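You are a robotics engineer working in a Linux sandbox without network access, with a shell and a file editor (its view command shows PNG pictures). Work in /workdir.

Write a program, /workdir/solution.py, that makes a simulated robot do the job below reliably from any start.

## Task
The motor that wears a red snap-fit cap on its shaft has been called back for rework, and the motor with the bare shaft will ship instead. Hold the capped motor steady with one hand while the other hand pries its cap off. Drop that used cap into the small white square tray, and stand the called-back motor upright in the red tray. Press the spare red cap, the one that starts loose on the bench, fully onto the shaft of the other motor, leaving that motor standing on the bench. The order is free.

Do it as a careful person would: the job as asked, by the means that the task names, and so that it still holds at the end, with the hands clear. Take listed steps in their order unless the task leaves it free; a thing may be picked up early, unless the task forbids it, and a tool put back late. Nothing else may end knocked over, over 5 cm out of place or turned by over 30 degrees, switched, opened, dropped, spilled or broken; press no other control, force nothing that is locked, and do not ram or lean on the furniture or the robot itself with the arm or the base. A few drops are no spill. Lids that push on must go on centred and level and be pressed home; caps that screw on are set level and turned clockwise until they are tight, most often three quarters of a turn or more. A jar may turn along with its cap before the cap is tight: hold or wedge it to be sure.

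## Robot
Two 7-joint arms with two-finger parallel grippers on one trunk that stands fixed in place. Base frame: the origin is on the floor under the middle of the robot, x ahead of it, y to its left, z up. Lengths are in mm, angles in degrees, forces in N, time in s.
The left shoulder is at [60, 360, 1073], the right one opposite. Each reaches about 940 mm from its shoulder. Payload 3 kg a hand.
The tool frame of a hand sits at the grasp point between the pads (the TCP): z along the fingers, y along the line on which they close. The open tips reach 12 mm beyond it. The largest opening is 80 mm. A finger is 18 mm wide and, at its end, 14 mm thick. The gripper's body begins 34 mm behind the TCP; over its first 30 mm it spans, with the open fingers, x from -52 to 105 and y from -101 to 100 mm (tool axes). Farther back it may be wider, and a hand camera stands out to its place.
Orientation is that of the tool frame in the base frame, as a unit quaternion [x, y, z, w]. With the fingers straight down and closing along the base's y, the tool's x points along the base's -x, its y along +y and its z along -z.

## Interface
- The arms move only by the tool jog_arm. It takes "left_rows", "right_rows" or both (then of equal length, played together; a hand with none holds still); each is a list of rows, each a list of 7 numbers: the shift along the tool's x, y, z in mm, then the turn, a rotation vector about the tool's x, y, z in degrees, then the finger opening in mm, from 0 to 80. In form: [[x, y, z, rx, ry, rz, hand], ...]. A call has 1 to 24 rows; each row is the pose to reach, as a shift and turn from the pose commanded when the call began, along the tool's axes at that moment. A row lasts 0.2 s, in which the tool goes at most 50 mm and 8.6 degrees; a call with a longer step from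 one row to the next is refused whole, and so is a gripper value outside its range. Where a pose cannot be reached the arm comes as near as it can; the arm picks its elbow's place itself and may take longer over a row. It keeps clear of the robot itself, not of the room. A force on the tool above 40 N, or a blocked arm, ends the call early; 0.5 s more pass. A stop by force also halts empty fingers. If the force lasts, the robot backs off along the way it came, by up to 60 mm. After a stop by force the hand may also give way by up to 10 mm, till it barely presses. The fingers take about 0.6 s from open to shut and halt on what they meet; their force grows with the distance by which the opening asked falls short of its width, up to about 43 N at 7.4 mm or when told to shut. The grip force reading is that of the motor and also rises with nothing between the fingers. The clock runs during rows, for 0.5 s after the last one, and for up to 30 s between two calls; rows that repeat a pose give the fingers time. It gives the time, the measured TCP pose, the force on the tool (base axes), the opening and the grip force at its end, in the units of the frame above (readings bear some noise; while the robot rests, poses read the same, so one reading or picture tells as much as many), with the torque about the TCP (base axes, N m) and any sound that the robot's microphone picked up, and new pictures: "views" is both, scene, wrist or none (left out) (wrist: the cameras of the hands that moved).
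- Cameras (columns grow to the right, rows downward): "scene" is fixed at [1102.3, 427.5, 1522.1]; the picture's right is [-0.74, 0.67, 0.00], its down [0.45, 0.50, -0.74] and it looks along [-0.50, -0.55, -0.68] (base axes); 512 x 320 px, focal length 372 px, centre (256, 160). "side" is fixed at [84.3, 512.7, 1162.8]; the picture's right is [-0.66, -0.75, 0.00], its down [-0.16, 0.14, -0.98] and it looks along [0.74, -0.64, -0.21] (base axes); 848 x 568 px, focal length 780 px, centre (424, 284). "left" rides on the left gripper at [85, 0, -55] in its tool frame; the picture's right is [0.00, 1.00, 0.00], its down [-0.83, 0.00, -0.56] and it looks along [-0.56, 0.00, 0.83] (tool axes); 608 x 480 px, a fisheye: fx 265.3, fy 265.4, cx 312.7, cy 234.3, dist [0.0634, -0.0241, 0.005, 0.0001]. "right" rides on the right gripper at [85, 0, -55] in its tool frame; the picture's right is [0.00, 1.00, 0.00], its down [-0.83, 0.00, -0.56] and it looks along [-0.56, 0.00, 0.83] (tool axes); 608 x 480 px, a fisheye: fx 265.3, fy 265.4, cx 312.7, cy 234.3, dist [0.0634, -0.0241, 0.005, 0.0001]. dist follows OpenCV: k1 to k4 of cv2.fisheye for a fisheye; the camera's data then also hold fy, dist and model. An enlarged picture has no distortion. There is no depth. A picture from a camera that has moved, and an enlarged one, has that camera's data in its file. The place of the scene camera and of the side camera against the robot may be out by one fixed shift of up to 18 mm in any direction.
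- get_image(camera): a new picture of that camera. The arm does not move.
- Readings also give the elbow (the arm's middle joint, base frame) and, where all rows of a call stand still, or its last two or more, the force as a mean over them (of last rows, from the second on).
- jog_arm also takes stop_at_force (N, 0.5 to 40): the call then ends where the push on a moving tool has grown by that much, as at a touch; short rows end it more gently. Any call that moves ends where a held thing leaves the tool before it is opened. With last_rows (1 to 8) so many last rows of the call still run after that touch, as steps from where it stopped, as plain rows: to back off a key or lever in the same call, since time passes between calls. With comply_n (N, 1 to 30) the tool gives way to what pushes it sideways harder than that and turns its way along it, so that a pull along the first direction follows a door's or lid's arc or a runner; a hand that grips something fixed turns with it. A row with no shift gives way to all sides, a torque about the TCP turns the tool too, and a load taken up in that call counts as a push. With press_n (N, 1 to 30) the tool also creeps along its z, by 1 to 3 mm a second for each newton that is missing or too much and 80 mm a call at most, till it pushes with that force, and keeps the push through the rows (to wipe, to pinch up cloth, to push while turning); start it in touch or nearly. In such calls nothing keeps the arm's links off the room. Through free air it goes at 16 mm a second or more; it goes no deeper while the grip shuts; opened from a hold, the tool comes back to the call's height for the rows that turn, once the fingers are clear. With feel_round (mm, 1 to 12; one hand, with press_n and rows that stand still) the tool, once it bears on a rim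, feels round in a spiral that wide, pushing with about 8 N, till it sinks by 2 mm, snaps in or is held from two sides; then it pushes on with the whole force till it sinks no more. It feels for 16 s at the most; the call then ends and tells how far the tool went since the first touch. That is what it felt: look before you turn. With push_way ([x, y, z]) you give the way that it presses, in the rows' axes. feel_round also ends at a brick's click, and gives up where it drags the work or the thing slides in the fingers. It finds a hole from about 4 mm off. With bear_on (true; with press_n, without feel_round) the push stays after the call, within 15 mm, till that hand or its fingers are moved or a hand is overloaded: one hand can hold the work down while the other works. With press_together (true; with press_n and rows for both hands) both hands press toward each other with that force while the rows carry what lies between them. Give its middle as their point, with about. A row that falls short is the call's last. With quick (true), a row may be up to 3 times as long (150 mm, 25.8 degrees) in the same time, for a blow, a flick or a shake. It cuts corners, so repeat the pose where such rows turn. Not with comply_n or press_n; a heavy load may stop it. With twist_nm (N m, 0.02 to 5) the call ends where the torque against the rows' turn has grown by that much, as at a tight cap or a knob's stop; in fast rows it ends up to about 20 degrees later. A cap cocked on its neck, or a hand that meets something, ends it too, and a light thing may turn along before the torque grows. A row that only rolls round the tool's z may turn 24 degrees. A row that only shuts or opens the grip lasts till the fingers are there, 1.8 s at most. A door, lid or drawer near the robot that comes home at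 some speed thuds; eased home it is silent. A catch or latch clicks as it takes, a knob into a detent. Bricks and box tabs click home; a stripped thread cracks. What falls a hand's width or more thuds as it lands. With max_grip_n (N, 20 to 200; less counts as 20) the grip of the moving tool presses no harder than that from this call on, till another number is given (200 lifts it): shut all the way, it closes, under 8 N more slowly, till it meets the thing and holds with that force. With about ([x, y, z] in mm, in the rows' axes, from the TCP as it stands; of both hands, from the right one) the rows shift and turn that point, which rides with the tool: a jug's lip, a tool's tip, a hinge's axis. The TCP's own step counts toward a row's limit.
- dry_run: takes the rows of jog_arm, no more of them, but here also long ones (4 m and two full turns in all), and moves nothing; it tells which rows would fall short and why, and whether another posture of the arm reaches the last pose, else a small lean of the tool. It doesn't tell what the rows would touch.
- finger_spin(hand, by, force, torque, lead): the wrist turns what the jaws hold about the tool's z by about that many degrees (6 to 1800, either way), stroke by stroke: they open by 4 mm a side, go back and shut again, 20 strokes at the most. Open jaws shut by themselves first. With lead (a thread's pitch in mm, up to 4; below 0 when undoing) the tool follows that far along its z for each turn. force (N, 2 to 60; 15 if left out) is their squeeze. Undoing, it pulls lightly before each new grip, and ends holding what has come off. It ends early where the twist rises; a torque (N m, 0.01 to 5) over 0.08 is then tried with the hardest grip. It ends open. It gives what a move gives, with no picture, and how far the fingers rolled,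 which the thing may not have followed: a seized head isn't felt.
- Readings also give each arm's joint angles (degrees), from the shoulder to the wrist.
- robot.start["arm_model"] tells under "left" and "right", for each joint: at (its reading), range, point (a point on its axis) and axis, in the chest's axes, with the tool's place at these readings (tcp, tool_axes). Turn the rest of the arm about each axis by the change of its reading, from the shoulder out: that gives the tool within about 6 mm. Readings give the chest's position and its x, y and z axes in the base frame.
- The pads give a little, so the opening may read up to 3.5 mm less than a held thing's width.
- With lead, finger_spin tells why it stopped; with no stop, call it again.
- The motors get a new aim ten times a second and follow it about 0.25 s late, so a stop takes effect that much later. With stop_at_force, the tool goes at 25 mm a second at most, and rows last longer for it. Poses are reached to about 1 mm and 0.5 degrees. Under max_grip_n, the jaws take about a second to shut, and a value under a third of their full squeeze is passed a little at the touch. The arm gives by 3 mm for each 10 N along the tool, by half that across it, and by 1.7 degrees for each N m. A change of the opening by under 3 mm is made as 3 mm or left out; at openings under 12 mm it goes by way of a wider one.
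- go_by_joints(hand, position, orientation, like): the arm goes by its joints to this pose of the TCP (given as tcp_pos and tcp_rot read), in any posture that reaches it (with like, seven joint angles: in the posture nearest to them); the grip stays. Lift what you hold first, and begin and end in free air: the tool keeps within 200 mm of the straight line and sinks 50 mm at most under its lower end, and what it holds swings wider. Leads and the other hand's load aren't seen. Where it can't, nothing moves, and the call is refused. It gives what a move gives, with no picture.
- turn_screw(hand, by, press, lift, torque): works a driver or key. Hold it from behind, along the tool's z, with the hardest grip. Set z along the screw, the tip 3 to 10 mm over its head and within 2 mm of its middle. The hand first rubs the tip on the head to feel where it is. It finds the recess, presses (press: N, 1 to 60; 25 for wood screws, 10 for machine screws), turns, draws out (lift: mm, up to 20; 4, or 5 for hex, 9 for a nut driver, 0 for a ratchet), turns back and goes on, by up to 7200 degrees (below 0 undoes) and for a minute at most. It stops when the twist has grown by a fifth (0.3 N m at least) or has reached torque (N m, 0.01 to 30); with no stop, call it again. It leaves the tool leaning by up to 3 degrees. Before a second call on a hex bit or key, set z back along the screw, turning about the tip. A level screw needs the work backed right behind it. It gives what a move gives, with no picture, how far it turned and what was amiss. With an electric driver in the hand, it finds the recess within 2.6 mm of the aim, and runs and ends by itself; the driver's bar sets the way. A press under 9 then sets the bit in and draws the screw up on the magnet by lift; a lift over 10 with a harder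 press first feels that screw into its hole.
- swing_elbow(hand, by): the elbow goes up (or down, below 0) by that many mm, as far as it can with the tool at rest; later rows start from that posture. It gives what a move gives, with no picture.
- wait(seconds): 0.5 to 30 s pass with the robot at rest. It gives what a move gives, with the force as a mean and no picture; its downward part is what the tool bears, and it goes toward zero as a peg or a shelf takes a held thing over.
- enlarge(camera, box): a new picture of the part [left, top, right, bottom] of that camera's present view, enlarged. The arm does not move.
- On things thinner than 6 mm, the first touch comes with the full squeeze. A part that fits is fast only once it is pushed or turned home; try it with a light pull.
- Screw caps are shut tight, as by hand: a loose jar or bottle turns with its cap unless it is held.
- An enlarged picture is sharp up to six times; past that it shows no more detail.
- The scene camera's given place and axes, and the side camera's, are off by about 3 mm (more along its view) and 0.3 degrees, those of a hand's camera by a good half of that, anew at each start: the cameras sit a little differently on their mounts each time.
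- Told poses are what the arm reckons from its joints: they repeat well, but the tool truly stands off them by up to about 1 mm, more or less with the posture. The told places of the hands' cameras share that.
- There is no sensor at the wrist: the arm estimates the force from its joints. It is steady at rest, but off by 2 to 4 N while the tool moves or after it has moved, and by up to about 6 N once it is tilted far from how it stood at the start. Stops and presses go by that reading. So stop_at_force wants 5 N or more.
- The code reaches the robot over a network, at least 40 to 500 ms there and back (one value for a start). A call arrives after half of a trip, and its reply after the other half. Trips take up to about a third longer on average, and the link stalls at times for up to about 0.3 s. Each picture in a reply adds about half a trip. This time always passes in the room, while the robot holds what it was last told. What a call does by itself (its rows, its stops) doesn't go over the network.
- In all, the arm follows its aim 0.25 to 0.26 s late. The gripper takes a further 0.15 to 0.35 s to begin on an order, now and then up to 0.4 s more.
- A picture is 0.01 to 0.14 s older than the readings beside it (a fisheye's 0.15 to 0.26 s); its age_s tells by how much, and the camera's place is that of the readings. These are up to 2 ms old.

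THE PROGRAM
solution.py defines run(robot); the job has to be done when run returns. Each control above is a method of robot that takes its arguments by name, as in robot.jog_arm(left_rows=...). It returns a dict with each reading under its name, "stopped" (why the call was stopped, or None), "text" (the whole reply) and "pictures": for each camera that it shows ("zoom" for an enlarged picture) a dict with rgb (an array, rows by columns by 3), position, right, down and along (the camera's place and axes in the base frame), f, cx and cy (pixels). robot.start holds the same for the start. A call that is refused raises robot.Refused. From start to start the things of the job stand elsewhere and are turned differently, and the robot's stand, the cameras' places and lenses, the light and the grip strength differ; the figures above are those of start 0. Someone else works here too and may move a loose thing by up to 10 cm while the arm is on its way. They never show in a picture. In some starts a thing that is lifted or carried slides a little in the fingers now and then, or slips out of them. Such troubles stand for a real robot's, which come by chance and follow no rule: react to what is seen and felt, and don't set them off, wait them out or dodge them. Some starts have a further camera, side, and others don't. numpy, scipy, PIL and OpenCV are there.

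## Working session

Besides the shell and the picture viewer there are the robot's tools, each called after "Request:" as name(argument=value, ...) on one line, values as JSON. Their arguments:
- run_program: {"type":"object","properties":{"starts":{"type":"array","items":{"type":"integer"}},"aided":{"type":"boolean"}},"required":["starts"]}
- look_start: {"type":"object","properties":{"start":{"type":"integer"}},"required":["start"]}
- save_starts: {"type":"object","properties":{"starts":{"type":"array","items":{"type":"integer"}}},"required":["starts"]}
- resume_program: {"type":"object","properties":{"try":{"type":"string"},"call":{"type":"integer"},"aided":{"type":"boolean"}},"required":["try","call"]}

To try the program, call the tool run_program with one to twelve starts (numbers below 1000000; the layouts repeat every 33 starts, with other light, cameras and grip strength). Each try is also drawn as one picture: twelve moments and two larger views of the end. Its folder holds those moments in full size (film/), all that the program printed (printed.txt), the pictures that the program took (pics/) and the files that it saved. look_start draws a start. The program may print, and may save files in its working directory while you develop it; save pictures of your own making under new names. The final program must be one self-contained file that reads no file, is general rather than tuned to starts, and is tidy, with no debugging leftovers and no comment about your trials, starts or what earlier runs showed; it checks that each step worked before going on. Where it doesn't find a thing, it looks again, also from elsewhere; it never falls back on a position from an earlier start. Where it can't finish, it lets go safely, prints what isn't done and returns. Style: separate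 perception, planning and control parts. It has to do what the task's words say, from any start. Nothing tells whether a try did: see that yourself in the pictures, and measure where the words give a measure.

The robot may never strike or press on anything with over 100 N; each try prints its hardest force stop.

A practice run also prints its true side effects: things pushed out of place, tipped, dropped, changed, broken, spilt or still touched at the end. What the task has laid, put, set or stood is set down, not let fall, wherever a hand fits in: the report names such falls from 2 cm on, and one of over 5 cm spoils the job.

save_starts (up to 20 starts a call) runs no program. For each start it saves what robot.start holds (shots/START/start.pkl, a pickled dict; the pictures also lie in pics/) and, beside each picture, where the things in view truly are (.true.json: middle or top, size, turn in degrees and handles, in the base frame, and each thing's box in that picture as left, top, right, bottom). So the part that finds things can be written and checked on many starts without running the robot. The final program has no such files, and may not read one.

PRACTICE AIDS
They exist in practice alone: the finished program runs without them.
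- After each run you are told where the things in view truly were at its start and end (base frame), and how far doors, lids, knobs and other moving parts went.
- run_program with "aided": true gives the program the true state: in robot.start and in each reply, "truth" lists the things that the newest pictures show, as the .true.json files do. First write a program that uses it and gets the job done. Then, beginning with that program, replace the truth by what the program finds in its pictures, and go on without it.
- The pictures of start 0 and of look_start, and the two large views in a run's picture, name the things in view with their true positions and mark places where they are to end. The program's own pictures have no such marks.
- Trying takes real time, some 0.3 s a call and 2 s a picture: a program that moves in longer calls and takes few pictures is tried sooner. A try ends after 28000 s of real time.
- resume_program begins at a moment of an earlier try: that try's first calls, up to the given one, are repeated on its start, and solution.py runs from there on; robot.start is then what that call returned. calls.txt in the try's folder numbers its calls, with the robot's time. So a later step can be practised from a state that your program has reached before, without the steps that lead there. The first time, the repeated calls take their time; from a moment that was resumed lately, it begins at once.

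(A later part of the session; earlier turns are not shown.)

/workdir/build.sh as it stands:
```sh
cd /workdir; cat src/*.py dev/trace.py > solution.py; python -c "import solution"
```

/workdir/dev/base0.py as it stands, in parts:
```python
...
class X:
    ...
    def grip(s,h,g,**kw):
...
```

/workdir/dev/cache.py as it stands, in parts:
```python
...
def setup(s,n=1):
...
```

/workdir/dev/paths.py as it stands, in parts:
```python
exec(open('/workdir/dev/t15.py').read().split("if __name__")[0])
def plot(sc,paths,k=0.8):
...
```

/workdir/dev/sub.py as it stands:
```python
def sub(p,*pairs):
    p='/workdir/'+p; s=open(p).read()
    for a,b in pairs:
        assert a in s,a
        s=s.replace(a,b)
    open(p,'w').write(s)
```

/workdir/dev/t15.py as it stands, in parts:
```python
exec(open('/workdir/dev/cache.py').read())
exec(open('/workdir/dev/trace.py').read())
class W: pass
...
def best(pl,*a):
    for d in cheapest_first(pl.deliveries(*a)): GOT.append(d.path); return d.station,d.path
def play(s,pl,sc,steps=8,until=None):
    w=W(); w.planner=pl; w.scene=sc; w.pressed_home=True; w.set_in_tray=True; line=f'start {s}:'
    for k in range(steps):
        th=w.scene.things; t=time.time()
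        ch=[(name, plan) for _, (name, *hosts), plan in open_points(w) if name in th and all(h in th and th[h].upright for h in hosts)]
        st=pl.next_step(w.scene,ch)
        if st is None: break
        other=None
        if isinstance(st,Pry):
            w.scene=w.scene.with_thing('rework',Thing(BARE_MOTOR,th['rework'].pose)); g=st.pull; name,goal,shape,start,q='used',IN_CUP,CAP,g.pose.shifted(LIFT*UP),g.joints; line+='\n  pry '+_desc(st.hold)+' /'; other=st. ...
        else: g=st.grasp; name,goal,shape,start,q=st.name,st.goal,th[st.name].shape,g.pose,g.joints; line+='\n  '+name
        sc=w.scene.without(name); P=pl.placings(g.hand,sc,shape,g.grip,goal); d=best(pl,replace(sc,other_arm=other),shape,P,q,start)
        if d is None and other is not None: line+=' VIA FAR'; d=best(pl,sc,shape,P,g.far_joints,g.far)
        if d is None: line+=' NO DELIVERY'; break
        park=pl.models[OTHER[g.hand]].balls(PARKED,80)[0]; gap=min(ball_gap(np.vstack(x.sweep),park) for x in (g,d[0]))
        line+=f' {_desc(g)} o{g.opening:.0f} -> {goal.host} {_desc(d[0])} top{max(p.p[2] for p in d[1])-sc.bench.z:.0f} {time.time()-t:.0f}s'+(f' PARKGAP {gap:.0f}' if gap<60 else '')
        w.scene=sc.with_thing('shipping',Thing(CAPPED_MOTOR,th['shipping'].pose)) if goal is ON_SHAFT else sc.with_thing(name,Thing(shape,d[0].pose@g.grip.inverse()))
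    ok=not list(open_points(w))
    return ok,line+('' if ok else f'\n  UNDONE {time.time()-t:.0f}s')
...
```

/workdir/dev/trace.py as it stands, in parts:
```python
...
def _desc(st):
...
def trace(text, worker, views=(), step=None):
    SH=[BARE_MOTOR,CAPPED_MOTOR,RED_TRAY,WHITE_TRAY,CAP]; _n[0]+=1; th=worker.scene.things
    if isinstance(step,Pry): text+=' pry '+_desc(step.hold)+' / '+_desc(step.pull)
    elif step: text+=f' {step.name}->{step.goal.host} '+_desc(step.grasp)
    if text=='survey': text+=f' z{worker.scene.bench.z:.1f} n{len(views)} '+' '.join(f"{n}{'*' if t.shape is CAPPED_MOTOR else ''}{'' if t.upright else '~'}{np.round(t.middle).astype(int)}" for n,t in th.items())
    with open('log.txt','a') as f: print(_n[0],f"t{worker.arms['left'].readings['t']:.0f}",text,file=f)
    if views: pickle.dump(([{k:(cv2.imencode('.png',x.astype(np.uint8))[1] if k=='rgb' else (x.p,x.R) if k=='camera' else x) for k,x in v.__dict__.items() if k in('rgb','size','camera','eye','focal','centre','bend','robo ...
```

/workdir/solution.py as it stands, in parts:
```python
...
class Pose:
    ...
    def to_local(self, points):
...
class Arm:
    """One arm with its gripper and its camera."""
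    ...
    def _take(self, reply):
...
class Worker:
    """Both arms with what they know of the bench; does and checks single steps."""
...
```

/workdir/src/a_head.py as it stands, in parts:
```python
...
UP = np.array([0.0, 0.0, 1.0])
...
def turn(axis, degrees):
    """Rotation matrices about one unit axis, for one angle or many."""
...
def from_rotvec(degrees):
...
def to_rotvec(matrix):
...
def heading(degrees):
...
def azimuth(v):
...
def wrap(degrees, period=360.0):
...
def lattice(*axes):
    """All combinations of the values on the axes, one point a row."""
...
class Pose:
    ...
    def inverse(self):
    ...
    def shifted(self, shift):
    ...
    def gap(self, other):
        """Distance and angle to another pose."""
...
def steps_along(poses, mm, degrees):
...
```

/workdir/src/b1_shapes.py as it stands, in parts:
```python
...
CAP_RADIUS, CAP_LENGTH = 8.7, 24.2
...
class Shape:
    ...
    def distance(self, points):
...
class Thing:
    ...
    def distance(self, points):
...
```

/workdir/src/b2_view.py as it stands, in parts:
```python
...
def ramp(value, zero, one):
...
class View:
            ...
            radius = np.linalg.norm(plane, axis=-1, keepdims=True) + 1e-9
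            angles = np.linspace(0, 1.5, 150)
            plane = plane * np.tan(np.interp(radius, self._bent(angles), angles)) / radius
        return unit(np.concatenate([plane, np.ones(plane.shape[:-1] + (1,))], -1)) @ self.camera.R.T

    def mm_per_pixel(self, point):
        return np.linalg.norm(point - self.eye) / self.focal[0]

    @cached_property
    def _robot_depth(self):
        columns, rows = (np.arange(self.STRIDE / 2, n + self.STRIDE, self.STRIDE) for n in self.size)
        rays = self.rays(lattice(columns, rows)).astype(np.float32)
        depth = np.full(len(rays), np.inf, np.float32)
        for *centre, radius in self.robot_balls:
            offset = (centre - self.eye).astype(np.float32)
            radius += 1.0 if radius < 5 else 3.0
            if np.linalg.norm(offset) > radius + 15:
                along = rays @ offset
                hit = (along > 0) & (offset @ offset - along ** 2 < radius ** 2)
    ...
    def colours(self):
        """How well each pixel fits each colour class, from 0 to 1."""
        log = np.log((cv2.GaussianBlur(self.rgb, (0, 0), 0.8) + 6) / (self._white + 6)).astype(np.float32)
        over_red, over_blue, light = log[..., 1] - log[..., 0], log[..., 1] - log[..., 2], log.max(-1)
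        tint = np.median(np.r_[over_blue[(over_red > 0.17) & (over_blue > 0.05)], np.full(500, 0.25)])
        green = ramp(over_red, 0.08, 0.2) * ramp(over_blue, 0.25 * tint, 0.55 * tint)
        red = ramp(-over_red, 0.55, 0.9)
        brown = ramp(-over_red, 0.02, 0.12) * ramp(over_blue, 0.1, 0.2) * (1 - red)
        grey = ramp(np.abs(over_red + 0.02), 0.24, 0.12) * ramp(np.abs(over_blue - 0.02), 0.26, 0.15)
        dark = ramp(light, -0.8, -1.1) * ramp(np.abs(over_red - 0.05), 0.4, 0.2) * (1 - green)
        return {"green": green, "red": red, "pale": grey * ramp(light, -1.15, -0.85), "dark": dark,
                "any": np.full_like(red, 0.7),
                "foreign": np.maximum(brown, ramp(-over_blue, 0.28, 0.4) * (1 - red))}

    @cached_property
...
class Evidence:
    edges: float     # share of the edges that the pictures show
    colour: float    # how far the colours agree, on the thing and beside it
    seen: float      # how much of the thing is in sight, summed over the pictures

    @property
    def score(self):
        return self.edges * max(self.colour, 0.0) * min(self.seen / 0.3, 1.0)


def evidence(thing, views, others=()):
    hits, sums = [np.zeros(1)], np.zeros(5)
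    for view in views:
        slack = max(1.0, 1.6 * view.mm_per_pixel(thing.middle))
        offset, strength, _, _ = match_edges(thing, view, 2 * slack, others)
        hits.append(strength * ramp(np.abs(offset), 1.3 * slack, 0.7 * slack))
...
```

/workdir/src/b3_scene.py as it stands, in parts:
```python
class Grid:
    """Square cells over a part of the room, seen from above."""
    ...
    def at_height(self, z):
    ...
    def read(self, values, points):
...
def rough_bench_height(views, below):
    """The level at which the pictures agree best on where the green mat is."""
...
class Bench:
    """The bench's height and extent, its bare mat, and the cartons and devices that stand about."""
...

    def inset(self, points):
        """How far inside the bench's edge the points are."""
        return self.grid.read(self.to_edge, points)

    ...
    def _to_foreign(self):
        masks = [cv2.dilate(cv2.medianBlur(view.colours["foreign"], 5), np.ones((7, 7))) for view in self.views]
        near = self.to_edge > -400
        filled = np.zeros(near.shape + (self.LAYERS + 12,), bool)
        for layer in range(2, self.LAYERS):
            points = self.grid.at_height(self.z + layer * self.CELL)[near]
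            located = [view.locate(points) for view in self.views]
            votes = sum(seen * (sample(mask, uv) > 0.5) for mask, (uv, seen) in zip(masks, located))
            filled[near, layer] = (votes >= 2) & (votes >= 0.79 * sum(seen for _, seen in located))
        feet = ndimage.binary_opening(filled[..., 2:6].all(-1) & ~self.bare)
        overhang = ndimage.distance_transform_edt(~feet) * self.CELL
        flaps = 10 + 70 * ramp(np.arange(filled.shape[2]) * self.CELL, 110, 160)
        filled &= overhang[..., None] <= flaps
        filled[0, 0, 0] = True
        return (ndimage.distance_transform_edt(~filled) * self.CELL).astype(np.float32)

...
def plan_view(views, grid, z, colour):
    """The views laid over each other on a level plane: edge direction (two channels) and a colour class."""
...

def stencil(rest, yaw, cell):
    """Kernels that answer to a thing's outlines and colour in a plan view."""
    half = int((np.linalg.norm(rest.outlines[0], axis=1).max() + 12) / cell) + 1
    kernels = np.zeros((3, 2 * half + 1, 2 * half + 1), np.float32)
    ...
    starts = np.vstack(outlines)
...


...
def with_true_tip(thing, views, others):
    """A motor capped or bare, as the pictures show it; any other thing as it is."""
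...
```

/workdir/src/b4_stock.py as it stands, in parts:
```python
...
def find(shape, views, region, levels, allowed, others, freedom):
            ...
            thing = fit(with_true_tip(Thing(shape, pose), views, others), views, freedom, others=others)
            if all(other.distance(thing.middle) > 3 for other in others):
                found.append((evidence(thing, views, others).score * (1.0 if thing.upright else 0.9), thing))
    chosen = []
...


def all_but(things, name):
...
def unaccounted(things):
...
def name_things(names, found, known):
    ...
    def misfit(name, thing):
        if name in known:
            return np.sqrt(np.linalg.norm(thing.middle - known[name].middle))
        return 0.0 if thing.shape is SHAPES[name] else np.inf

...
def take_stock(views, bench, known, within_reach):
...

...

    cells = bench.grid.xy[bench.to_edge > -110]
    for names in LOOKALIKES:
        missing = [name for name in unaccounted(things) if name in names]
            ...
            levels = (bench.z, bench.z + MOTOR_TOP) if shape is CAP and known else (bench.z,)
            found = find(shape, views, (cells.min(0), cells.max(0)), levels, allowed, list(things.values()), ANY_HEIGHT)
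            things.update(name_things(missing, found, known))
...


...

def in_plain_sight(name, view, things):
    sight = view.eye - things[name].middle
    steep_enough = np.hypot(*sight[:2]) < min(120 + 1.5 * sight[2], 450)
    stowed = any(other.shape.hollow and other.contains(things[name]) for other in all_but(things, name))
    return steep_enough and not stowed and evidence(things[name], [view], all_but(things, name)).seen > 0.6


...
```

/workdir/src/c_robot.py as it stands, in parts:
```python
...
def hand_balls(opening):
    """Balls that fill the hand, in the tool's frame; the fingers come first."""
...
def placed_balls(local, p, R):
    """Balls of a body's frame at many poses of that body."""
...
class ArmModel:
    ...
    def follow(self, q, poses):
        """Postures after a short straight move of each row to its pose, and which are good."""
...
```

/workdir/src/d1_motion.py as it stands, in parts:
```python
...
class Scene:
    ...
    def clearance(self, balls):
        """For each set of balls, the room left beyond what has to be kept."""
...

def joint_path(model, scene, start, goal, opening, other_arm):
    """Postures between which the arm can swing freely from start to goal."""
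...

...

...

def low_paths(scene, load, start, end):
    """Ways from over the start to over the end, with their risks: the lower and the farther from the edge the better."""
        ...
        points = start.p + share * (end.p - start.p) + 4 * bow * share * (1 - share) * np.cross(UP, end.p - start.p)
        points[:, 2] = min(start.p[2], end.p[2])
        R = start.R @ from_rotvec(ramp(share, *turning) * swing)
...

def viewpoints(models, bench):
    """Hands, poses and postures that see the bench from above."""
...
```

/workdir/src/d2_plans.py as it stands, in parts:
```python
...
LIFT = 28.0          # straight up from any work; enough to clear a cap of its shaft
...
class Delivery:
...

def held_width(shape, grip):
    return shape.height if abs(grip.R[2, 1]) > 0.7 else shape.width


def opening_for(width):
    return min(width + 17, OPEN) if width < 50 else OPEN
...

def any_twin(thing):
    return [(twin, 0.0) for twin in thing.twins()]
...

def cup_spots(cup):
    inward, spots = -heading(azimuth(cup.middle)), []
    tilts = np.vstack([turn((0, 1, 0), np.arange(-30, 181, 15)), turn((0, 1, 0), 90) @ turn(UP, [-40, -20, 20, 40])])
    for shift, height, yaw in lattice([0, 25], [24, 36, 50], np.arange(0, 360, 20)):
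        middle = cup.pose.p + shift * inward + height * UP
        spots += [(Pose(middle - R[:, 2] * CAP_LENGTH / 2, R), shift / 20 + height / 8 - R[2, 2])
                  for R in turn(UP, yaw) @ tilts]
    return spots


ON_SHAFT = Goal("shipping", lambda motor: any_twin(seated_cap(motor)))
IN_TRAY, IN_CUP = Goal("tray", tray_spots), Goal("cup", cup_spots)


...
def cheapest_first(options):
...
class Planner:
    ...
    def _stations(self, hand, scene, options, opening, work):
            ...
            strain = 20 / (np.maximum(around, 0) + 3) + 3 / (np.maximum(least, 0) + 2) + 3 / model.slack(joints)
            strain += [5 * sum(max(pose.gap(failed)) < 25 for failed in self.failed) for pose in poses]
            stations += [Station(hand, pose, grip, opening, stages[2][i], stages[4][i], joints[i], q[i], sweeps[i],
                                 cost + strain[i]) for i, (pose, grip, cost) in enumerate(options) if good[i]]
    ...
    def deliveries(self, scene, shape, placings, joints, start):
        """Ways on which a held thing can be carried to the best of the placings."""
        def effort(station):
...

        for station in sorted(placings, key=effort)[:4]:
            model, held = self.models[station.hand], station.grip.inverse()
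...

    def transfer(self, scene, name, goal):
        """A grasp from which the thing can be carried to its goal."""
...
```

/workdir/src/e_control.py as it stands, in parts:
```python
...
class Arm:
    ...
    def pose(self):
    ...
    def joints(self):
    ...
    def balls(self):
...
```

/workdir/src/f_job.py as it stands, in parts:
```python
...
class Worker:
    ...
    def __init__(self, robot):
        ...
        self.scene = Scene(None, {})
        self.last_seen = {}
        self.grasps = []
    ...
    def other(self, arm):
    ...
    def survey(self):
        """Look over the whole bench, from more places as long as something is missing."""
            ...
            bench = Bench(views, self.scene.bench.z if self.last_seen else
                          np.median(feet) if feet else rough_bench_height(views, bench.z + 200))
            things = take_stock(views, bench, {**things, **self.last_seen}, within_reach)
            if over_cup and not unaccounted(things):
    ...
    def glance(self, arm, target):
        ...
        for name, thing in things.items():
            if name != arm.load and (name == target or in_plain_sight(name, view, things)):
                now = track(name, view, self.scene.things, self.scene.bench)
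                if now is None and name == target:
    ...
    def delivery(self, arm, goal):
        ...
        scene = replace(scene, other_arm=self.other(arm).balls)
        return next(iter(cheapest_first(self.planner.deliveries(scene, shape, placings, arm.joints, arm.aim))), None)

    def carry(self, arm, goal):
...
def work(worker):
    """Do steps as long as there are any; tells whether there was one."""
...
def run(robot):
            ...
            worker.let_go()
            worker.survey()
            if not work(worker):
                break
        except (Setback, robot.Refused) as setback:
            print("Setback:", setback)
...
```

```bash
cd /workdir && export OMP_NUM_THREADS=1 && cat > /tmp/e.py <<'E'
exec(open('/workdir/dev/sub.py').read())
sub('src/b3_scene.py',
("""        filled &= overhang[..., None] <= flaps
        filled[0, 0, 0] = True
""","""        filled &= overhang[..., None] <= flaps
        filled[self._next_door, :17] = True
"""),
("""    @cached_property
    def _to_foreign(self):
""","""    @property
    def _next_door(self):
        \"\"\"The cells beside and behind the mat, where the devices of the next tables may stand.\"\"\"
        depths = (self.grid.xy @ heading(toward)[:2] for toward in range(-80, 81, 2))
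        depth = max(depths, key=lambda depth: depth[self.to_edge > 0].min())
        return (self.to_edge < -130) & (depth > depth[self.to_edge > 0].min() + 130)

    @cached_property
    def _to_foreign(self):
"""),
("""def stencil(rest, yaw, cell):""","""def bench_height(views, below):
    \"\"\"The level at which the flat things on the mat fall on each other in all views.\"\"\"
    bench = Bench(views, rough_bench_height(views, below))
    grid = Grid(*bench.region(30), 4.0)
    on_mat = bench.inset(grid.at_height(bench.z)) > -30
    levels = bench.z + np.arange(-28, 13, 2.0)
    sharpness = np.array([np.sum(plan_view(views, grid, z, "green")[:2, on_mat] ** 2) for z in levels])
    return levels[np.argmax(sharpness - np.linspace(sharpness[0], sharpness[-1], len(levels)))]


def stencil(rest, yaw, cell):"""),
("""    def inset(self, points):""","""    def region(self, margin):
        cells = self.grid.xy[self.to_edge > -margin]
        return cells.min(0), cells.max(0)

    def inset(self, points):"""))
sub('src/b2_view.py',
('''        return {"green": green, "red": red, "pale": grey * ramp(light, -1.15, -0.85), "dark": dark,
                "any": np.full_like(red, 0.7),
                "foreign": np.maximum(brown, ramp(-over_blue, 0.28, 0.4) * (1 - red))}
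''','''        return {"green": green, "red": red, "brown": brown, "pale": grey * ramp(light, -1.15, -0.85), "dark": dark,
                "any": np.full_like(red, 0.7)}
'''))
sub('src/b3_scene.py',('view.colours["foreign"]','view.colours["brown"]'))
sub('src/b4_stock.py',
("""    cells = bench.grid.xy[bench.to_edge > -110]
""",""),("(cells.min(0), cells.max(0))","bench.region(110)"),
("""            if all(other.distance(thing.middle) > 3 for other in others):
""","""            thing = with_true_tip(thing, views, others)
            if all(other.distance(thing.middle) > 3 for other in others):
"""),
("""            return np.sqrt(np.linalg.norm(thing.middle - known[name].middle))
        return 0.0 if""","""            return np.sqrt(np.linalg.norm(thing.middle - known[name].middle)) + 20 * (thing.shape is not known[name].shape)
        return 30.0 if"""),
("""def in_plain_sight(name, view, things):
""","""def in_sight(name, view, things):
    return evidence(things[name], [view], all_but(things, name)).seen > 0.6


def in_plain_sight(name, view, things):
"""),
("and evidence(things[name], [view], all_but(things, name)).seen > 0.6","and in_sight(name, view, things)"))
sub('src/f_job.py',
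("np.median(feet) if feet else rough_bench_height(views, bench.z + 200))","np.median(feet) if feet else bench_height(views, bench.z + 200))"),
("{**things, **self.last_seen}","self.last_seen"),
("""            if name != arm.load and (name == target or in_plain_sight(name, view, things)):
""","""            if name != arm.load and (in_sight if name == target else in_plain_sight)(name, view, things):
"""),
("""            worker.survey()
""","""            worker.survey()
            if unaccounted(worker.scene.things):
                worker.survey()
"""))
sub('src/d1_motion.py',("points[:, 2] = min(start.p[2], end.p[2])","points[:, 2] = scene.bench.z + 20"))
s=open('/workdir/src/d2_plans.py').read()
a=s.index('def cup_spots'); b=s.index('ON_SHAFT =')
s=s[:a]+'''def cup_spots(cup):
    """Low in the white tray; best upright, for a cap that is carried upright does not roll if it slips."""
    tilts = np.vstack([turn((0, 1, 0), np.arange(-30, 181, 15)), turn((0, 1, 0), 90) @ turn(UP, [-40, -20, 20, 40])])
    spots = []
    for height, yaw in lattice([24, 32, 40, 50], np.arange(0, 360, 20)):
        for shift in (0 * UP, 12 * heading(yaw), -25 * heading(azimuth(cup.middle))):
            middle, cost = cup.pose.p + shift + height * UP, np.linalg.norm(shift) / 20 + height / 8
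            spots += [(Pose(middle - R[:, 2] * CAP_LENGTH / 2, R), cost + 7 * (R[2, 2] < 0.99))
                      for R in turn(UP, yaw) @ tilts]
    return spots


'''+s[b:]
open('/workdir/src/d2_plans.py','w').write(s)
sub('src/d2_plans.py',
("""            strain += [5 * sum(max(pose.gap(failed)) < 25 for failed in self.failed) for pose in poses]
""","""            strain += [blindness(pose) + 5 * sum(max(pose.gap(failed)) < 25 for failed in self.failed) for pose in poses]
"""),
("""def any_twin(thing):""",'''def blindness(pose):
    """A camera that hangs far under its hand sees little of the work."""
    return 3 * ramp(-pose.R[2, 0], 0.4, 0.9)


def any_twin(thing):'''))
sub('dev/trace.py',("    elif step: text","    elif isinstance(step,Press): text+=' press '+_desc(step.grasp)\n    elif step: text"))
sub('dev/t15.py',("top{max(","tilt{np.degrees(np.arccos(min((d[0].pose@g.grip.inverse()).R[2,2],1))):.0f} z{d[0].pose.p[2]-sc.bench.z:.0f} top{max("))
E
python /tmp/e.py; rm /tmp/scene*.pkl; sh build.sh; (python dev/t15.py 99 100 101 102 103 104 105 106 107 108 109 110 > /tmp/o1 & python dev/t15.py 112 113 114 115 117 118 119 21 27 30 32 17 > /tmp/o2; wait); cat /tmp/o1 /tmp/o2 | grep -E "start|pry|UNDONE|None" | sed 's/\[[^]]*\]//g' | cut -c1-220 | paste -sd' ' | sed 's/start/\n/g'
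```

```text
 99:   rework l  az-20 lean37A h67 c2.3 o80 -> None l  az-9 lean38A h67 c1.0 tilt0 z69 top135 30s   pry l  az-99 lean52A h67 c3.2 / r  az81 lean75A h17 c1.3 o34 -> cup r  az-105 lean0A h17 c11.7 tilt75 z25 top146 4s 
 100:   rework l  az22 lean45A h67 c1.2 o80 -> None l  az9 lean45A h67 c1.4 tilt0 z69 top103 14s   pry l  az-81 lean68A h67 c1.2 / r  az89 lean68A h17 c1.1 o34 -> cup r  az140 lean8A h17 c11.2 tilt60 z28 top144 3s 
 101:   pry l  az-63 lean75A h67 c1.4 / r  az107 lean53A h17 c1.5 o34 -> cup r  az60 lean52A h17 c8.3 tilt0 z57 top144 6s 
 102:   pry l  az-66 lean67A h67 c1.6 / r  az114 lean60A h17 c1.5 o34 -> cup r  az160 lean15A h17 c11.0 tilt45 z30 top145 6s 
 103:   rework l  az-122 lean37A h67 c1.1 o80 -> None l  az-91 lean38A h67 c0.8 tilt0 z69 top103 23s   pry r  az89 lean68A h67 c1.5 / l  az-81 lean60A h17 c0.9 o34 -> cup l  az-40 lean15B h17 c14.1 tilt75 z36 top145 5s 
 104:   pry l  az-81 lean67A h67 c1.6 / r  az89 lean68A h17 c1.2 o34 -> cup r  az-60 lean23B h17 c15.0 tilt90 z33 top144 3s 
 105:   pry l  az-105 lean45A h67 c2.7 / r  az85 lean83A h17 c2.2 o34 -> cup r  az140 lean7A h17 c11.1 tilt75 z28 top142 4s 
 106:   pry l  az-55 lean67A h67 c2.4 / r  az95 lean60A h17 c1.7 o34 -> cup r  az60 lean60A h17 c10.6 tilt0 z56 top144 5s   shipping l  az9 lean30A h67 c1.1 o80 -> None l  az27 lean30A h67 c0.6 tilt0 z70 top104 42s 
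 107:   pry l  az-44 lean52A h67 c3.6 / r  az116 lean83A h17 c1.3 o34 -> cup r  az-40 lean8B h17 c11.7 tilt90 z27 top143 5s 
 108:   rework l  az15 lean38A h67 c1.2 o80 -> None l  az8 lean38A h67 c1.1 tilt0 z69 top103 14s   pry l  az-82 lean75A h67 c1.3 / VIA FAR NO DELIVERY   UNDONE 5s 
 109:   pry l  az-116 lean83A h67 c3.1 / r  az94 lean45A h17 c1.6 o34 -> cup r  az40 lean45A h17 c6.3 tilt0 z39 top144 4s 
 110:   pry l  az-112 lean67A h67 c1.7 / r  az78 lean68A h17 c1.1 o34 -> cup r  az180 lean8A h17 c10.9 tilt60 z28 top145 4s 
 112:   pry l  az-90 lean67A h67 c1.2 / r  az90 lean68A h17 c1.2 o34 -> cup r  az120 lean8A h17 c11.5 tilt60 z28 top142 3s 
 113:   rework l  az-78 lean37A h67 c1.1 o80 -> None l  az-79 lean38A h67 c0.7 tilt0 z69 top138 15s   pry l  az-79 lean68A h67 c1.2 / r  az91 lean60A h17 c1.0 o34 -> cup r  az-60 lean15B h17 c13.3 tilt75 z36 top162 4s 
 114:   pry l  az-103 lean52A h67 c3.4 / r  az77 lean75A h17 c1.7 o34 -> cup r  az-0 lean15B h17 c13.0 tilt90 z34 top141 3s 
 115:   pry l  az-65 lean82A h67 c1.6 / r  az85 lean68A h17 c2.2 o34 -> cup r  az160 lean8A h17 c11.1 tilt60 z29 top144 2s 
 117:   rework r  az-116 lean37A h67 c1.1 o80 -> None r  az-90 lean38A h67 c0.6 tilt0 z69 top103 19s   pry l  az-90 lean68A h67 c1.4 / r  az90 lean60A h17 c1.0 o34 -> cup r  az-140 lean60A h17 c9.5 tilt0 z57 top144 4s 
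 118:   pry l  az-120 lean75A h67 c2.1 / r  az80 lean68A h17 c1.2 o34 -> cup r  az-40 lean23B h17 c13.1 tilt90 z34 top144 3s 
 119:   rework l  az63 lean45A h67 c1.1 o80 -> None l  az-1 lean45A h67 c2.4 tilt0 z69 top103 18s   pry l  az-91 lean68A h67 c1.3 / r  az89 lean60A h17 c1.0 o34 -> cup r  az54 lean0B h17 c11.6 tilt60 z29 top144 3s 
 21:   rework l  az-47 lean37A h67 c0.9 o80 -> None l  az-100 lean38A h67 c0.8 tilt0 z69 top139 18s   pry r  az80 lean68A h67 c2.5 / l  az-100 lean60A h17 c1.0 o34 -> cup l  az-100 lean15A h17 c12.3 tilt45 z31 top144 4s 
 27:   pry l  az-124 lean45A h67 c2.2 / r  az76 lean75A h17 c2.3 o34 -> cup r  az40 lean60A h17 c17.8 tilt15 z56 top143 4s   shipping l  az33 lean30A h67 c0.9 o80 -> None l  az18 lean30A h67 c0.6 tilt0 z70 top104 34s 
 30:   pry l  az-77 lean52A h67 c3.0 / r  az93 lean75A h17 c1.6 o34 -> cup r  az-105 lean0A h17 c11.4 tilt75 z28 top144 4s 
 32:   rework l  az82 lean38A h67 c1.4 o80 -> None l  az106 lean38A h67 c1.3 tilt0 z69 top103 16s   pry l  az-74 lean75A h67 c2.3 / r  az76 lean68A h17 c1.5 o34 -> cup r  az-60 lean23B h17 c13.7 tilt90 z35 top152 3s 
 17:   rework l  az-75 lean37A h67 c1.3 o80 -> None l  az-103 lean38A h67 c0.8 tilt0 z69 top103 20s   pry l  az-103 lean68A h67 c1.1 / r  az87 lean68A h17 c1.5 o34 -> cup r  az40 lean30B h17 c15.1 tilt90 z51 top144 5s   UNDONE 0s
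```

```bash
cd /workdir && export OMP_NUM_THREADS=1 && cat > /tmp/e.py <<'E'
exec(open('/workdir/dev/sub.py').read())
s=open('/workdir/src/d1_motion.py').read()
a=s.index('def low_paths'); b=s.index('def viewpoints')
s=s[:a]+'''# The parts of a carry in which the hand travels, turns about the vertical, and tilts.
TIMINGS = (((0, 0.7), (0, 0.7), (0.7, 1)), ((0, 0.7), (0.1, 0.4), (0.7, 1)), ((0, 0.6), (0.6, 1), (0.6, 1)),
           ((0, 1), (0, 1), (0.65, 1)), ((0, 1), (0.5, 1), (0.5, 1)), ((0, 1), (0.1, 0.6), (0.1, 0.6)),
           ((0, 1), (0, 1), (0, 1)))


def lowest_free(scene, load, points, R, margins):
    """The points, each raised till the load has its margin; None if that gets too high."""
    points, blocked = points.copy(), np.ones(len(points), bool)
    while points[:, 2].max() < scene.bench.z + 300:
        lack = margins[blocked] - scene.clearance(placed_balls(load, points[blocked], R[blocked]))
        blocked[blocked] = lack > 0
        if not blocked.any():
            return points
        points[blocked, 2] += np.maximum(lack[lack > 0], 6)
    return None


def low_paths(scene, shape, grip, start, end):
    """Ways to carry a thing, safest first with their risks: low, upright and far from the edge, in case it slips."""
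    held = grip.inverse()
    load = np.vstack([hand_balls(held_width(shape, grip)), placed_balls(shape.balls, held.p, held.R)])
    yaw = wrap(azimuth(end.R[:, 1]) - azimuth(start.R[:, 1]))
    tilt = to_rotvec(turn(UP, -yaw) @ end.R @ start.R.T)
    distance, angle = start.gap(end)
    progress, paths = np.linspace(0, 1, int(distance / 10 + angle / 8) + 2), []
    for bow, timing in itertools.product((0, -0.2, 0.2, -0.4, 0.4), TIMINGS):
        gone, turned, tilted = (ramp(progress, *part) for part in timing)
        line = end.p - start.p
        points = start.p + np.outer(gone, line) + np.outer(4 * bow * gone * (1 - gone), np.cross(UP, line))
        points[:, 2] = scene.bench.z + 20
        apart = cdist(points, points)
        points[0, 2], points[gone == 1, 2] = start.p[2], end.p[2]
        R = turn(UP, turned * yaw) @ from_rotvec(np.outer(tilted, tilt)) @ start.R
        points = lowest_free(scene, load, points, R, np.minimum(np.minimum(progress, 1 - progress) * 3 * len(R), 10))
        if points is not None:
            points[:, 2] = 6 + (ndimage.maximum_filter(points[:, 2], 3) - 1.8 * apart).max(1)
            height = points[:, 2] - scene.bench.z
            would_roll = (R[:, 2] @ held.R[:, 2] < 0.99) & (apart[-1] > 30)
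            near_edge = ramp(scene.bench.inset(points), 30 + height / 2 + 80 * would_roll, 0)
            risk = np.mean(height + 150 * would_roll + 300 * near_edge * (gone < 1)) + 60 * abs(bow)
            paths.append((risk, [Pose(*pose) for pose in zip(points, R)]))
    return sorted(paths, key=lambda option: option[0])


'''+s[b:]
s=s.replace('''def joint_path(''','''def held_width(shape, grip):
    return shape.height if abs(grip.R[2, 1]) > 0.7 else shape.width


def joint_path(''')
open('/workdir/src/d1_motion.py','w').write(s)
s=open('/workdir/src/d2_plans.py').read()
a=s.index('        for station in sorted(placings, key=effort)'); b=s.index('    def transfer')
s=s[:a]+'''        for station in sorted(placings, key=effort)[:12]:
            model, width = self.models[station.hand], held_width(shape, station.grip)
            for risk, path in low_paths(scene, shape, station.grip, start, station.pose.shifted(LIFT * UP)):
                postures = model.trace(joints, steps_along([start, *path, station.pose, station.near, station.far], 25, 8))
                if postures is not None and scene.clearance(model.balls(postures, width)).min() > -1:
                    yield Delivery(station, path, effort(station) + risk / 15)
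                    break

'''+s[b:]
open('/workdir/src/d2_plans.py','w').write(s)
sub('src/d2_plans.py',('''def held_width(shape, grip):
    return shape.height if abs(grip.R[2, 1]) > 0.7 else shape.width


''',''),
('''    """Low in the white tray; best upright, for a cap that is carried upright does not roll if it slips."""
''',''),("cost + 7 * (R[2, 2] < 0.99))\n                      for R","cost + 1 - R[2, 2]) for R"))
sub('src/f_job.py',("""        return next(iter(cheapest_first(self.planner.deliveries(scene, shape, placings, arm.joints, arm.aim))), None)
""","""        options = itertools.islice(self.planner.deliveries(scene, shape, placings, arm.joints, arm.aim), 5)
        return next(iter(cheapest_first(options)), None)
"""))
sub('dev/t15.py',("cheapest_first(pl.deliveries(*a))","cheapest_first(itertools.islice(pl.deliveries(*a),5))"),
("top{max(","roll{np.mean([(p.R@g.grip.R.T)[2,2]<0.99 and np.linalg.norm((p.p-d[0].pose.p)[:2])>30 for p in d[1]]):.2f} top{max("))
E
python /tmp/e.py;  sh build.sh; (python dev/t15.py 99 103 104 105 107 108 110 > /tmp/o1 & python dev/t15.py 113 114 118 119 27 30 32 > /tmp/o2; wait); cat /tmp/o1 /tmp/o2 | grep -E "start|pry|UNDONE" | sed 's/\[[^]]*\]//g' | cut -c1-220 | paste -sd' ' | sed 's/start/\n/g'
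```

```text
 99:   pry l  az-99 lean52A h67 c3.2 / r  az81 lean75A h17 c1.3 o34 -> cup r  az-105 lean0A h17 c5.4 tilt75 z25 roll0.70 top149 8s 
 103:   pry r  az89 lean68A h67 c1.5 / l  az-81 lean60A h17 c0.9 o34 -> cup l  az-40 lean15B h17 c7.8 tilt75 z36 roll0.76 top148 12s 
 104:   pry l  az-81 lean67A h67 c1.6 / r  az89 lean68A h17 c1.2 o34 -> cup r  az-60 lean23B h17 c9.0 tilt90 z33 roll0.39 top207 12s 
 105:   pry l  az-105 lean45A h67 c2.7 / r  az85 lean83A h17 c2.2 o34 -> cup r  az120 lean7A h17 c5.1 tilt75 z28 roll0.25 top146 9s 
 107:   pry l  az-44 lean52A h67 c3.6 / r  az116 lean83A h17 c1.3 o34 -> cup r  az-60 lean8B h17 c5.9 tilt90 z27 roll0.81 top142 10s 
 108:   pry l  az-82 lean75A h67 c1.3 / r  az78 lean52A h17 c1.3 o34 -> cup r  az-60 lean23B h17 c7.1 tilt75 z36 roll0.38 top157 19s 
 110:   pry l  az-112 lean67A h67 c1.7 / r  az78 lean68A h17 c1.1 o34 -> cup r  az100 lean23A h17 c4.8 tilt45 z29 roll0.20 top148 7s 
 113:   pry l  az-79 lean68A h67 c1.2 / r  az91 lean60A h17 c1.0 o34 -> cup r  az-60 lean15B h17 c7.0 tilt75 z36 roll0.39 top160 15s 
 114:   pry l  az-103 lean52A h67 c3.4 / r  az77 lean75A h17 c1.7 o34 -> cup r  az12 lean25B h17 c7.7 tilt90 z42 roll0.40 top145 9s 
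 118:   pry l  az-120 lean75A h67 c2.1 / r  az80 lean68A h17 c1.2 o34 -> cup r  az-40 lean23B h17 c7.1 tilt90 z34 roll0.26 top146 8s 
 119:   pry l  az-91 lean68A h67 c1.3 / r  az89 lean60A h17 c1.0 o34 -> cup r  az54 lean0B h17 c5.1 tilt60 z29 roll0.76 top144 8s 
 27:   pry l  az-124 lean45A h67 c2.2 / r  az76 lean75A h17 c2.3 o34 -> cup r  az40 lean60A h17 c10.9 tilt15 z56 roll0.00 top146 19s 
 30:   pry l  az-77 lean52A h67 c3.0 / r  az93 lean75A h17 c1.6 o34 -> cup r  az-105 lean0A h17 c5.2 tilt75 z28 roll0.41 top147 8s 
 32:   pry l  az-74 lean75A h67 c2.3 / r  az76 lean68A h17 c1.5 o34 -> cup r  az-40 lean30B h17 c9.1 tilt90 z53 roll0.26 top171 13s
```

```bash
cd /workdir && export OMP_NUM_THREADS=1 && cat > /tmp/a.py <<'E'
exec(open('/workdir/dev/t15.py').read().split("if __name__")[0])
_best=best
def best(pl,scene,shape,P,joints,start):
    if scene.other_arm is not None:
        print('placings',len(P),'upright',[(round(s.cost,1),_desc(s)[-28:]) for s in P if (s.pose.R@s.grip.R.T)[2,2]>0.99][:4])
        for station in sorted(P,key=lambda s:s.cost+np.abs(s.joints-joints).max()/60)[:2]:
            model=pl.models[station.hand]; print(_desc(station),joints.round(),station.joints.round())
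            for risk,path in low_paths(scene, shape, station.grip, start, station.pose.shifted(LIFT * UP))[:4]:
                way=steps_along([start, *path, station.pose, station.near, station.far], 25, 8); q=np.atleast_2d(joints); msg='ok'
                for i,p in enumerate(way):
                    q,met=model.follow(q,[p])
                    if not met[0]: msg=f'ik {i}/{len(way)} {p.p.round()} {q.round()}'; break
                    c=scene.clearance(model.balls(q,17)[0][:,None])
                    if c.min()<-1: msg=f'hit {i}/{len(way)} ball{c.argmin()-len(c)} {model.balls(q,17)[0][c.argmin()].round()}'; break
                print('  ',round(risk),f'{np.mean([(p.R@station.grip.R.T)[2,2]<0.99 and np.linalg.norm((p.p-station.pose.p)[:2])>30 for p in path]):.2f}',msg)
    return _best(pl,scene,shape,P,joints,start)
for s in (107,119,104): print(s); pl,sc=setup(s); play(s,pl,sc)
print(pl.models['right'].low,pl.models['right'].high)
E
python /tmp/a.py | cut -c1-220
```

```text
107
placings 271 upright []
r [ 639. -412.  830.] az-40 lean8B h17 c5.7 [23. 68. 26. 59. 67. 67. 59.] [ -2.  26.  -3. 125.  -8.  23.  42.]
   190 0.30 ik 6/92 [657. 220. 903.] [[24. 85. 26. 32. 59. 79. 71.]]
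   197 0.28 ik 14/90 [677. 146. 901.] [[18. 83. 23. 32. 58. 88. 68.]]
   206 0.43 ik 6/92 [657. 220. 900.] [[24. 84. 24. 32. 60. 78. 70.]]
   210 0.42 ik 32/90 [739.  -1. 892.] [[ 6. 84. 20. 32. 58. 96. 66.]]
r [ 640. -411.  830.] az-60 lean8B h17 c5.9 [23. 68. 26. 59. 67. 67. 59.] [ -1.  26.  -4. 123. -10.  27.  65.]
   190 0.30 ik 6/91 [658. 220. 900.] [[24. 85. 25. 32. 60. 78. 70.]]
   194 0.29 ik 27/89 [728.  38. 918.] [[ 9. 81. 21. 32. 59. 94. 68.]]
   205 0.42 ik 6/91 [658. 220. 900.] [[24. 85. 25. 32. 60. 78. 70.]]
   207 0.41 ik 32/89 [740.  -4. 895.] [[ 6. 84. 20. 32. 58. 96. 67.]]
119
placings 244 upright []
r [ 603. -402.  829.] az54 lean0B h17 c5.1 [ -1.  38.  25. 102.  69.  44.  54.] [ -4.  23.  -0. 128.  -0.  29.  56.]
   212 0.76 ok
   243 0.00 ik 18/71 [ 794. -221.  903.] [[ -8.  78.  18.  32.  37. 100.  66.]]
   249 0.24 ok
   250 0.24 ok
r [ 602. -403.  829.] az-19 lean0B h17 c5.5 [ -1.  38.  25. 102.  69.  44.  54.] [ -5.  23.  -0. 129.  -0.  29.  35.]
   215 0.77 ok
   237 0.23 ok
   237 0.00 ik 15/74 [ 790. -180.  839.] [[-5. 85. 21. 32. 33. 97. 64.]]
   237 0.25 ik 21/67 [ 793. -200.  847.] [[-6. 81. 16. 32. 39. 94. 64.]]
104
placings 13 upright [(np.float64(14.8), '46.] az-80 lean68A h17 c14.8')]
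r [ 877. -362.  825.] az-60 lean23B h17 c9.0 [ 5. 56. 31. 78. 64. 42. 61.] [  7.  66.  -7.  55. -18.  51.  75.]
   137 0.39 ik 17/71 [839. -11. 841.] [[ 7. 86. 25. 32. 48. 63. 75.]]
   156 0.40 ik 8/71 [826.  59. 879.] [[13. 84. 25. 32. 48. 59. 80.]]
   157 0.26 ik 13/71 [817.  15. 880.] [[ 8. 82. 24. 32. 47. 69. 76.]]
   174 0.27 ik 8/72 [814.  64. 881.] [[12. 83. 25. 32. 47. 62. 79.]]
r [ 871. -351.  833.] az-60 lean23B h17 c9.5 [ 5. 56. 31. 78. 64. 42. 61.] [  8.  63.  -7.  58. -19.  51.  76.]
   137 0.38 ik 17/69 [838. -13. 840.] [[ 7. 86. 24. 32. 49. 63. 75.]]
   150 0.40 ik 8/69 [826.  58. 879.] [[13. 84. 25. 32. 48. 59. 80.]]
   152 0.25 ik 13/69 [817.  13. 880.] [[ 8. 82. 24. 32. 47. 69. 76.]]
   168 0.38 ok
[-164.  -99. -164.   31. -164.  -33. -209.] [164.  99. 164. 174. 164. 179. 119.]
```

```bash
cd /workdir && cat > dev/drop.py <<'E'

_jog0=Arm._jog; _drops={}; _rng=np.random.default_rng(); _W=[]
_init0=Worker.__init__
def _init(self,robot): _init0(self,robot); _W.append(self)
Worker.__init__=_init
def _jog(self,poses,**o):
    if self.load and not o and len(poses)>8 and _drops.get(self.load,0)<1 and _rng.random()<0.7:
        _drops[self.load]=_drops.get(self.load,0)+1
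        k=int(_rng.integers(1,len(poses)-4)); poses=poses[:k+4]; w=_W[0]
        rows=[[*self.aim.to_local(p.p),*to_rotvec(self.aim.R.T@p.R),0 if i<k else min(self.width+14,80)] for i,p in enumerate(poses)]
        self._take(self.robot.jog_arm(**{f"{self.hand}_rows":np.round(rows,3).tolist()})); self.aim=poses[-1]
        at=poses[k+1]@self.grip.inverse()
        trace(f"DROP {self.load} at {np.round(at.p-w.scene.bench.z*UP)} tilt {np.degrees(np.arccos(min(at.R[2,2],1))):.0f}",w)
        self.opening=rows[-1][-1]; self.readings[f"{self.hand}_gripper_width"]=0.0
        return "dropped on purpose"
    return _jog0(self,poses,**o)
Arm._jog=_jog
E
cat > build.sh <<'E'
cd /workdir; (cat src/*.py dev/trace.py; echo; cat $* /dev/null) > solution.py; python -c "import solution"
E
sh build.sh dev/drop.py
```

```text
(no output)
```

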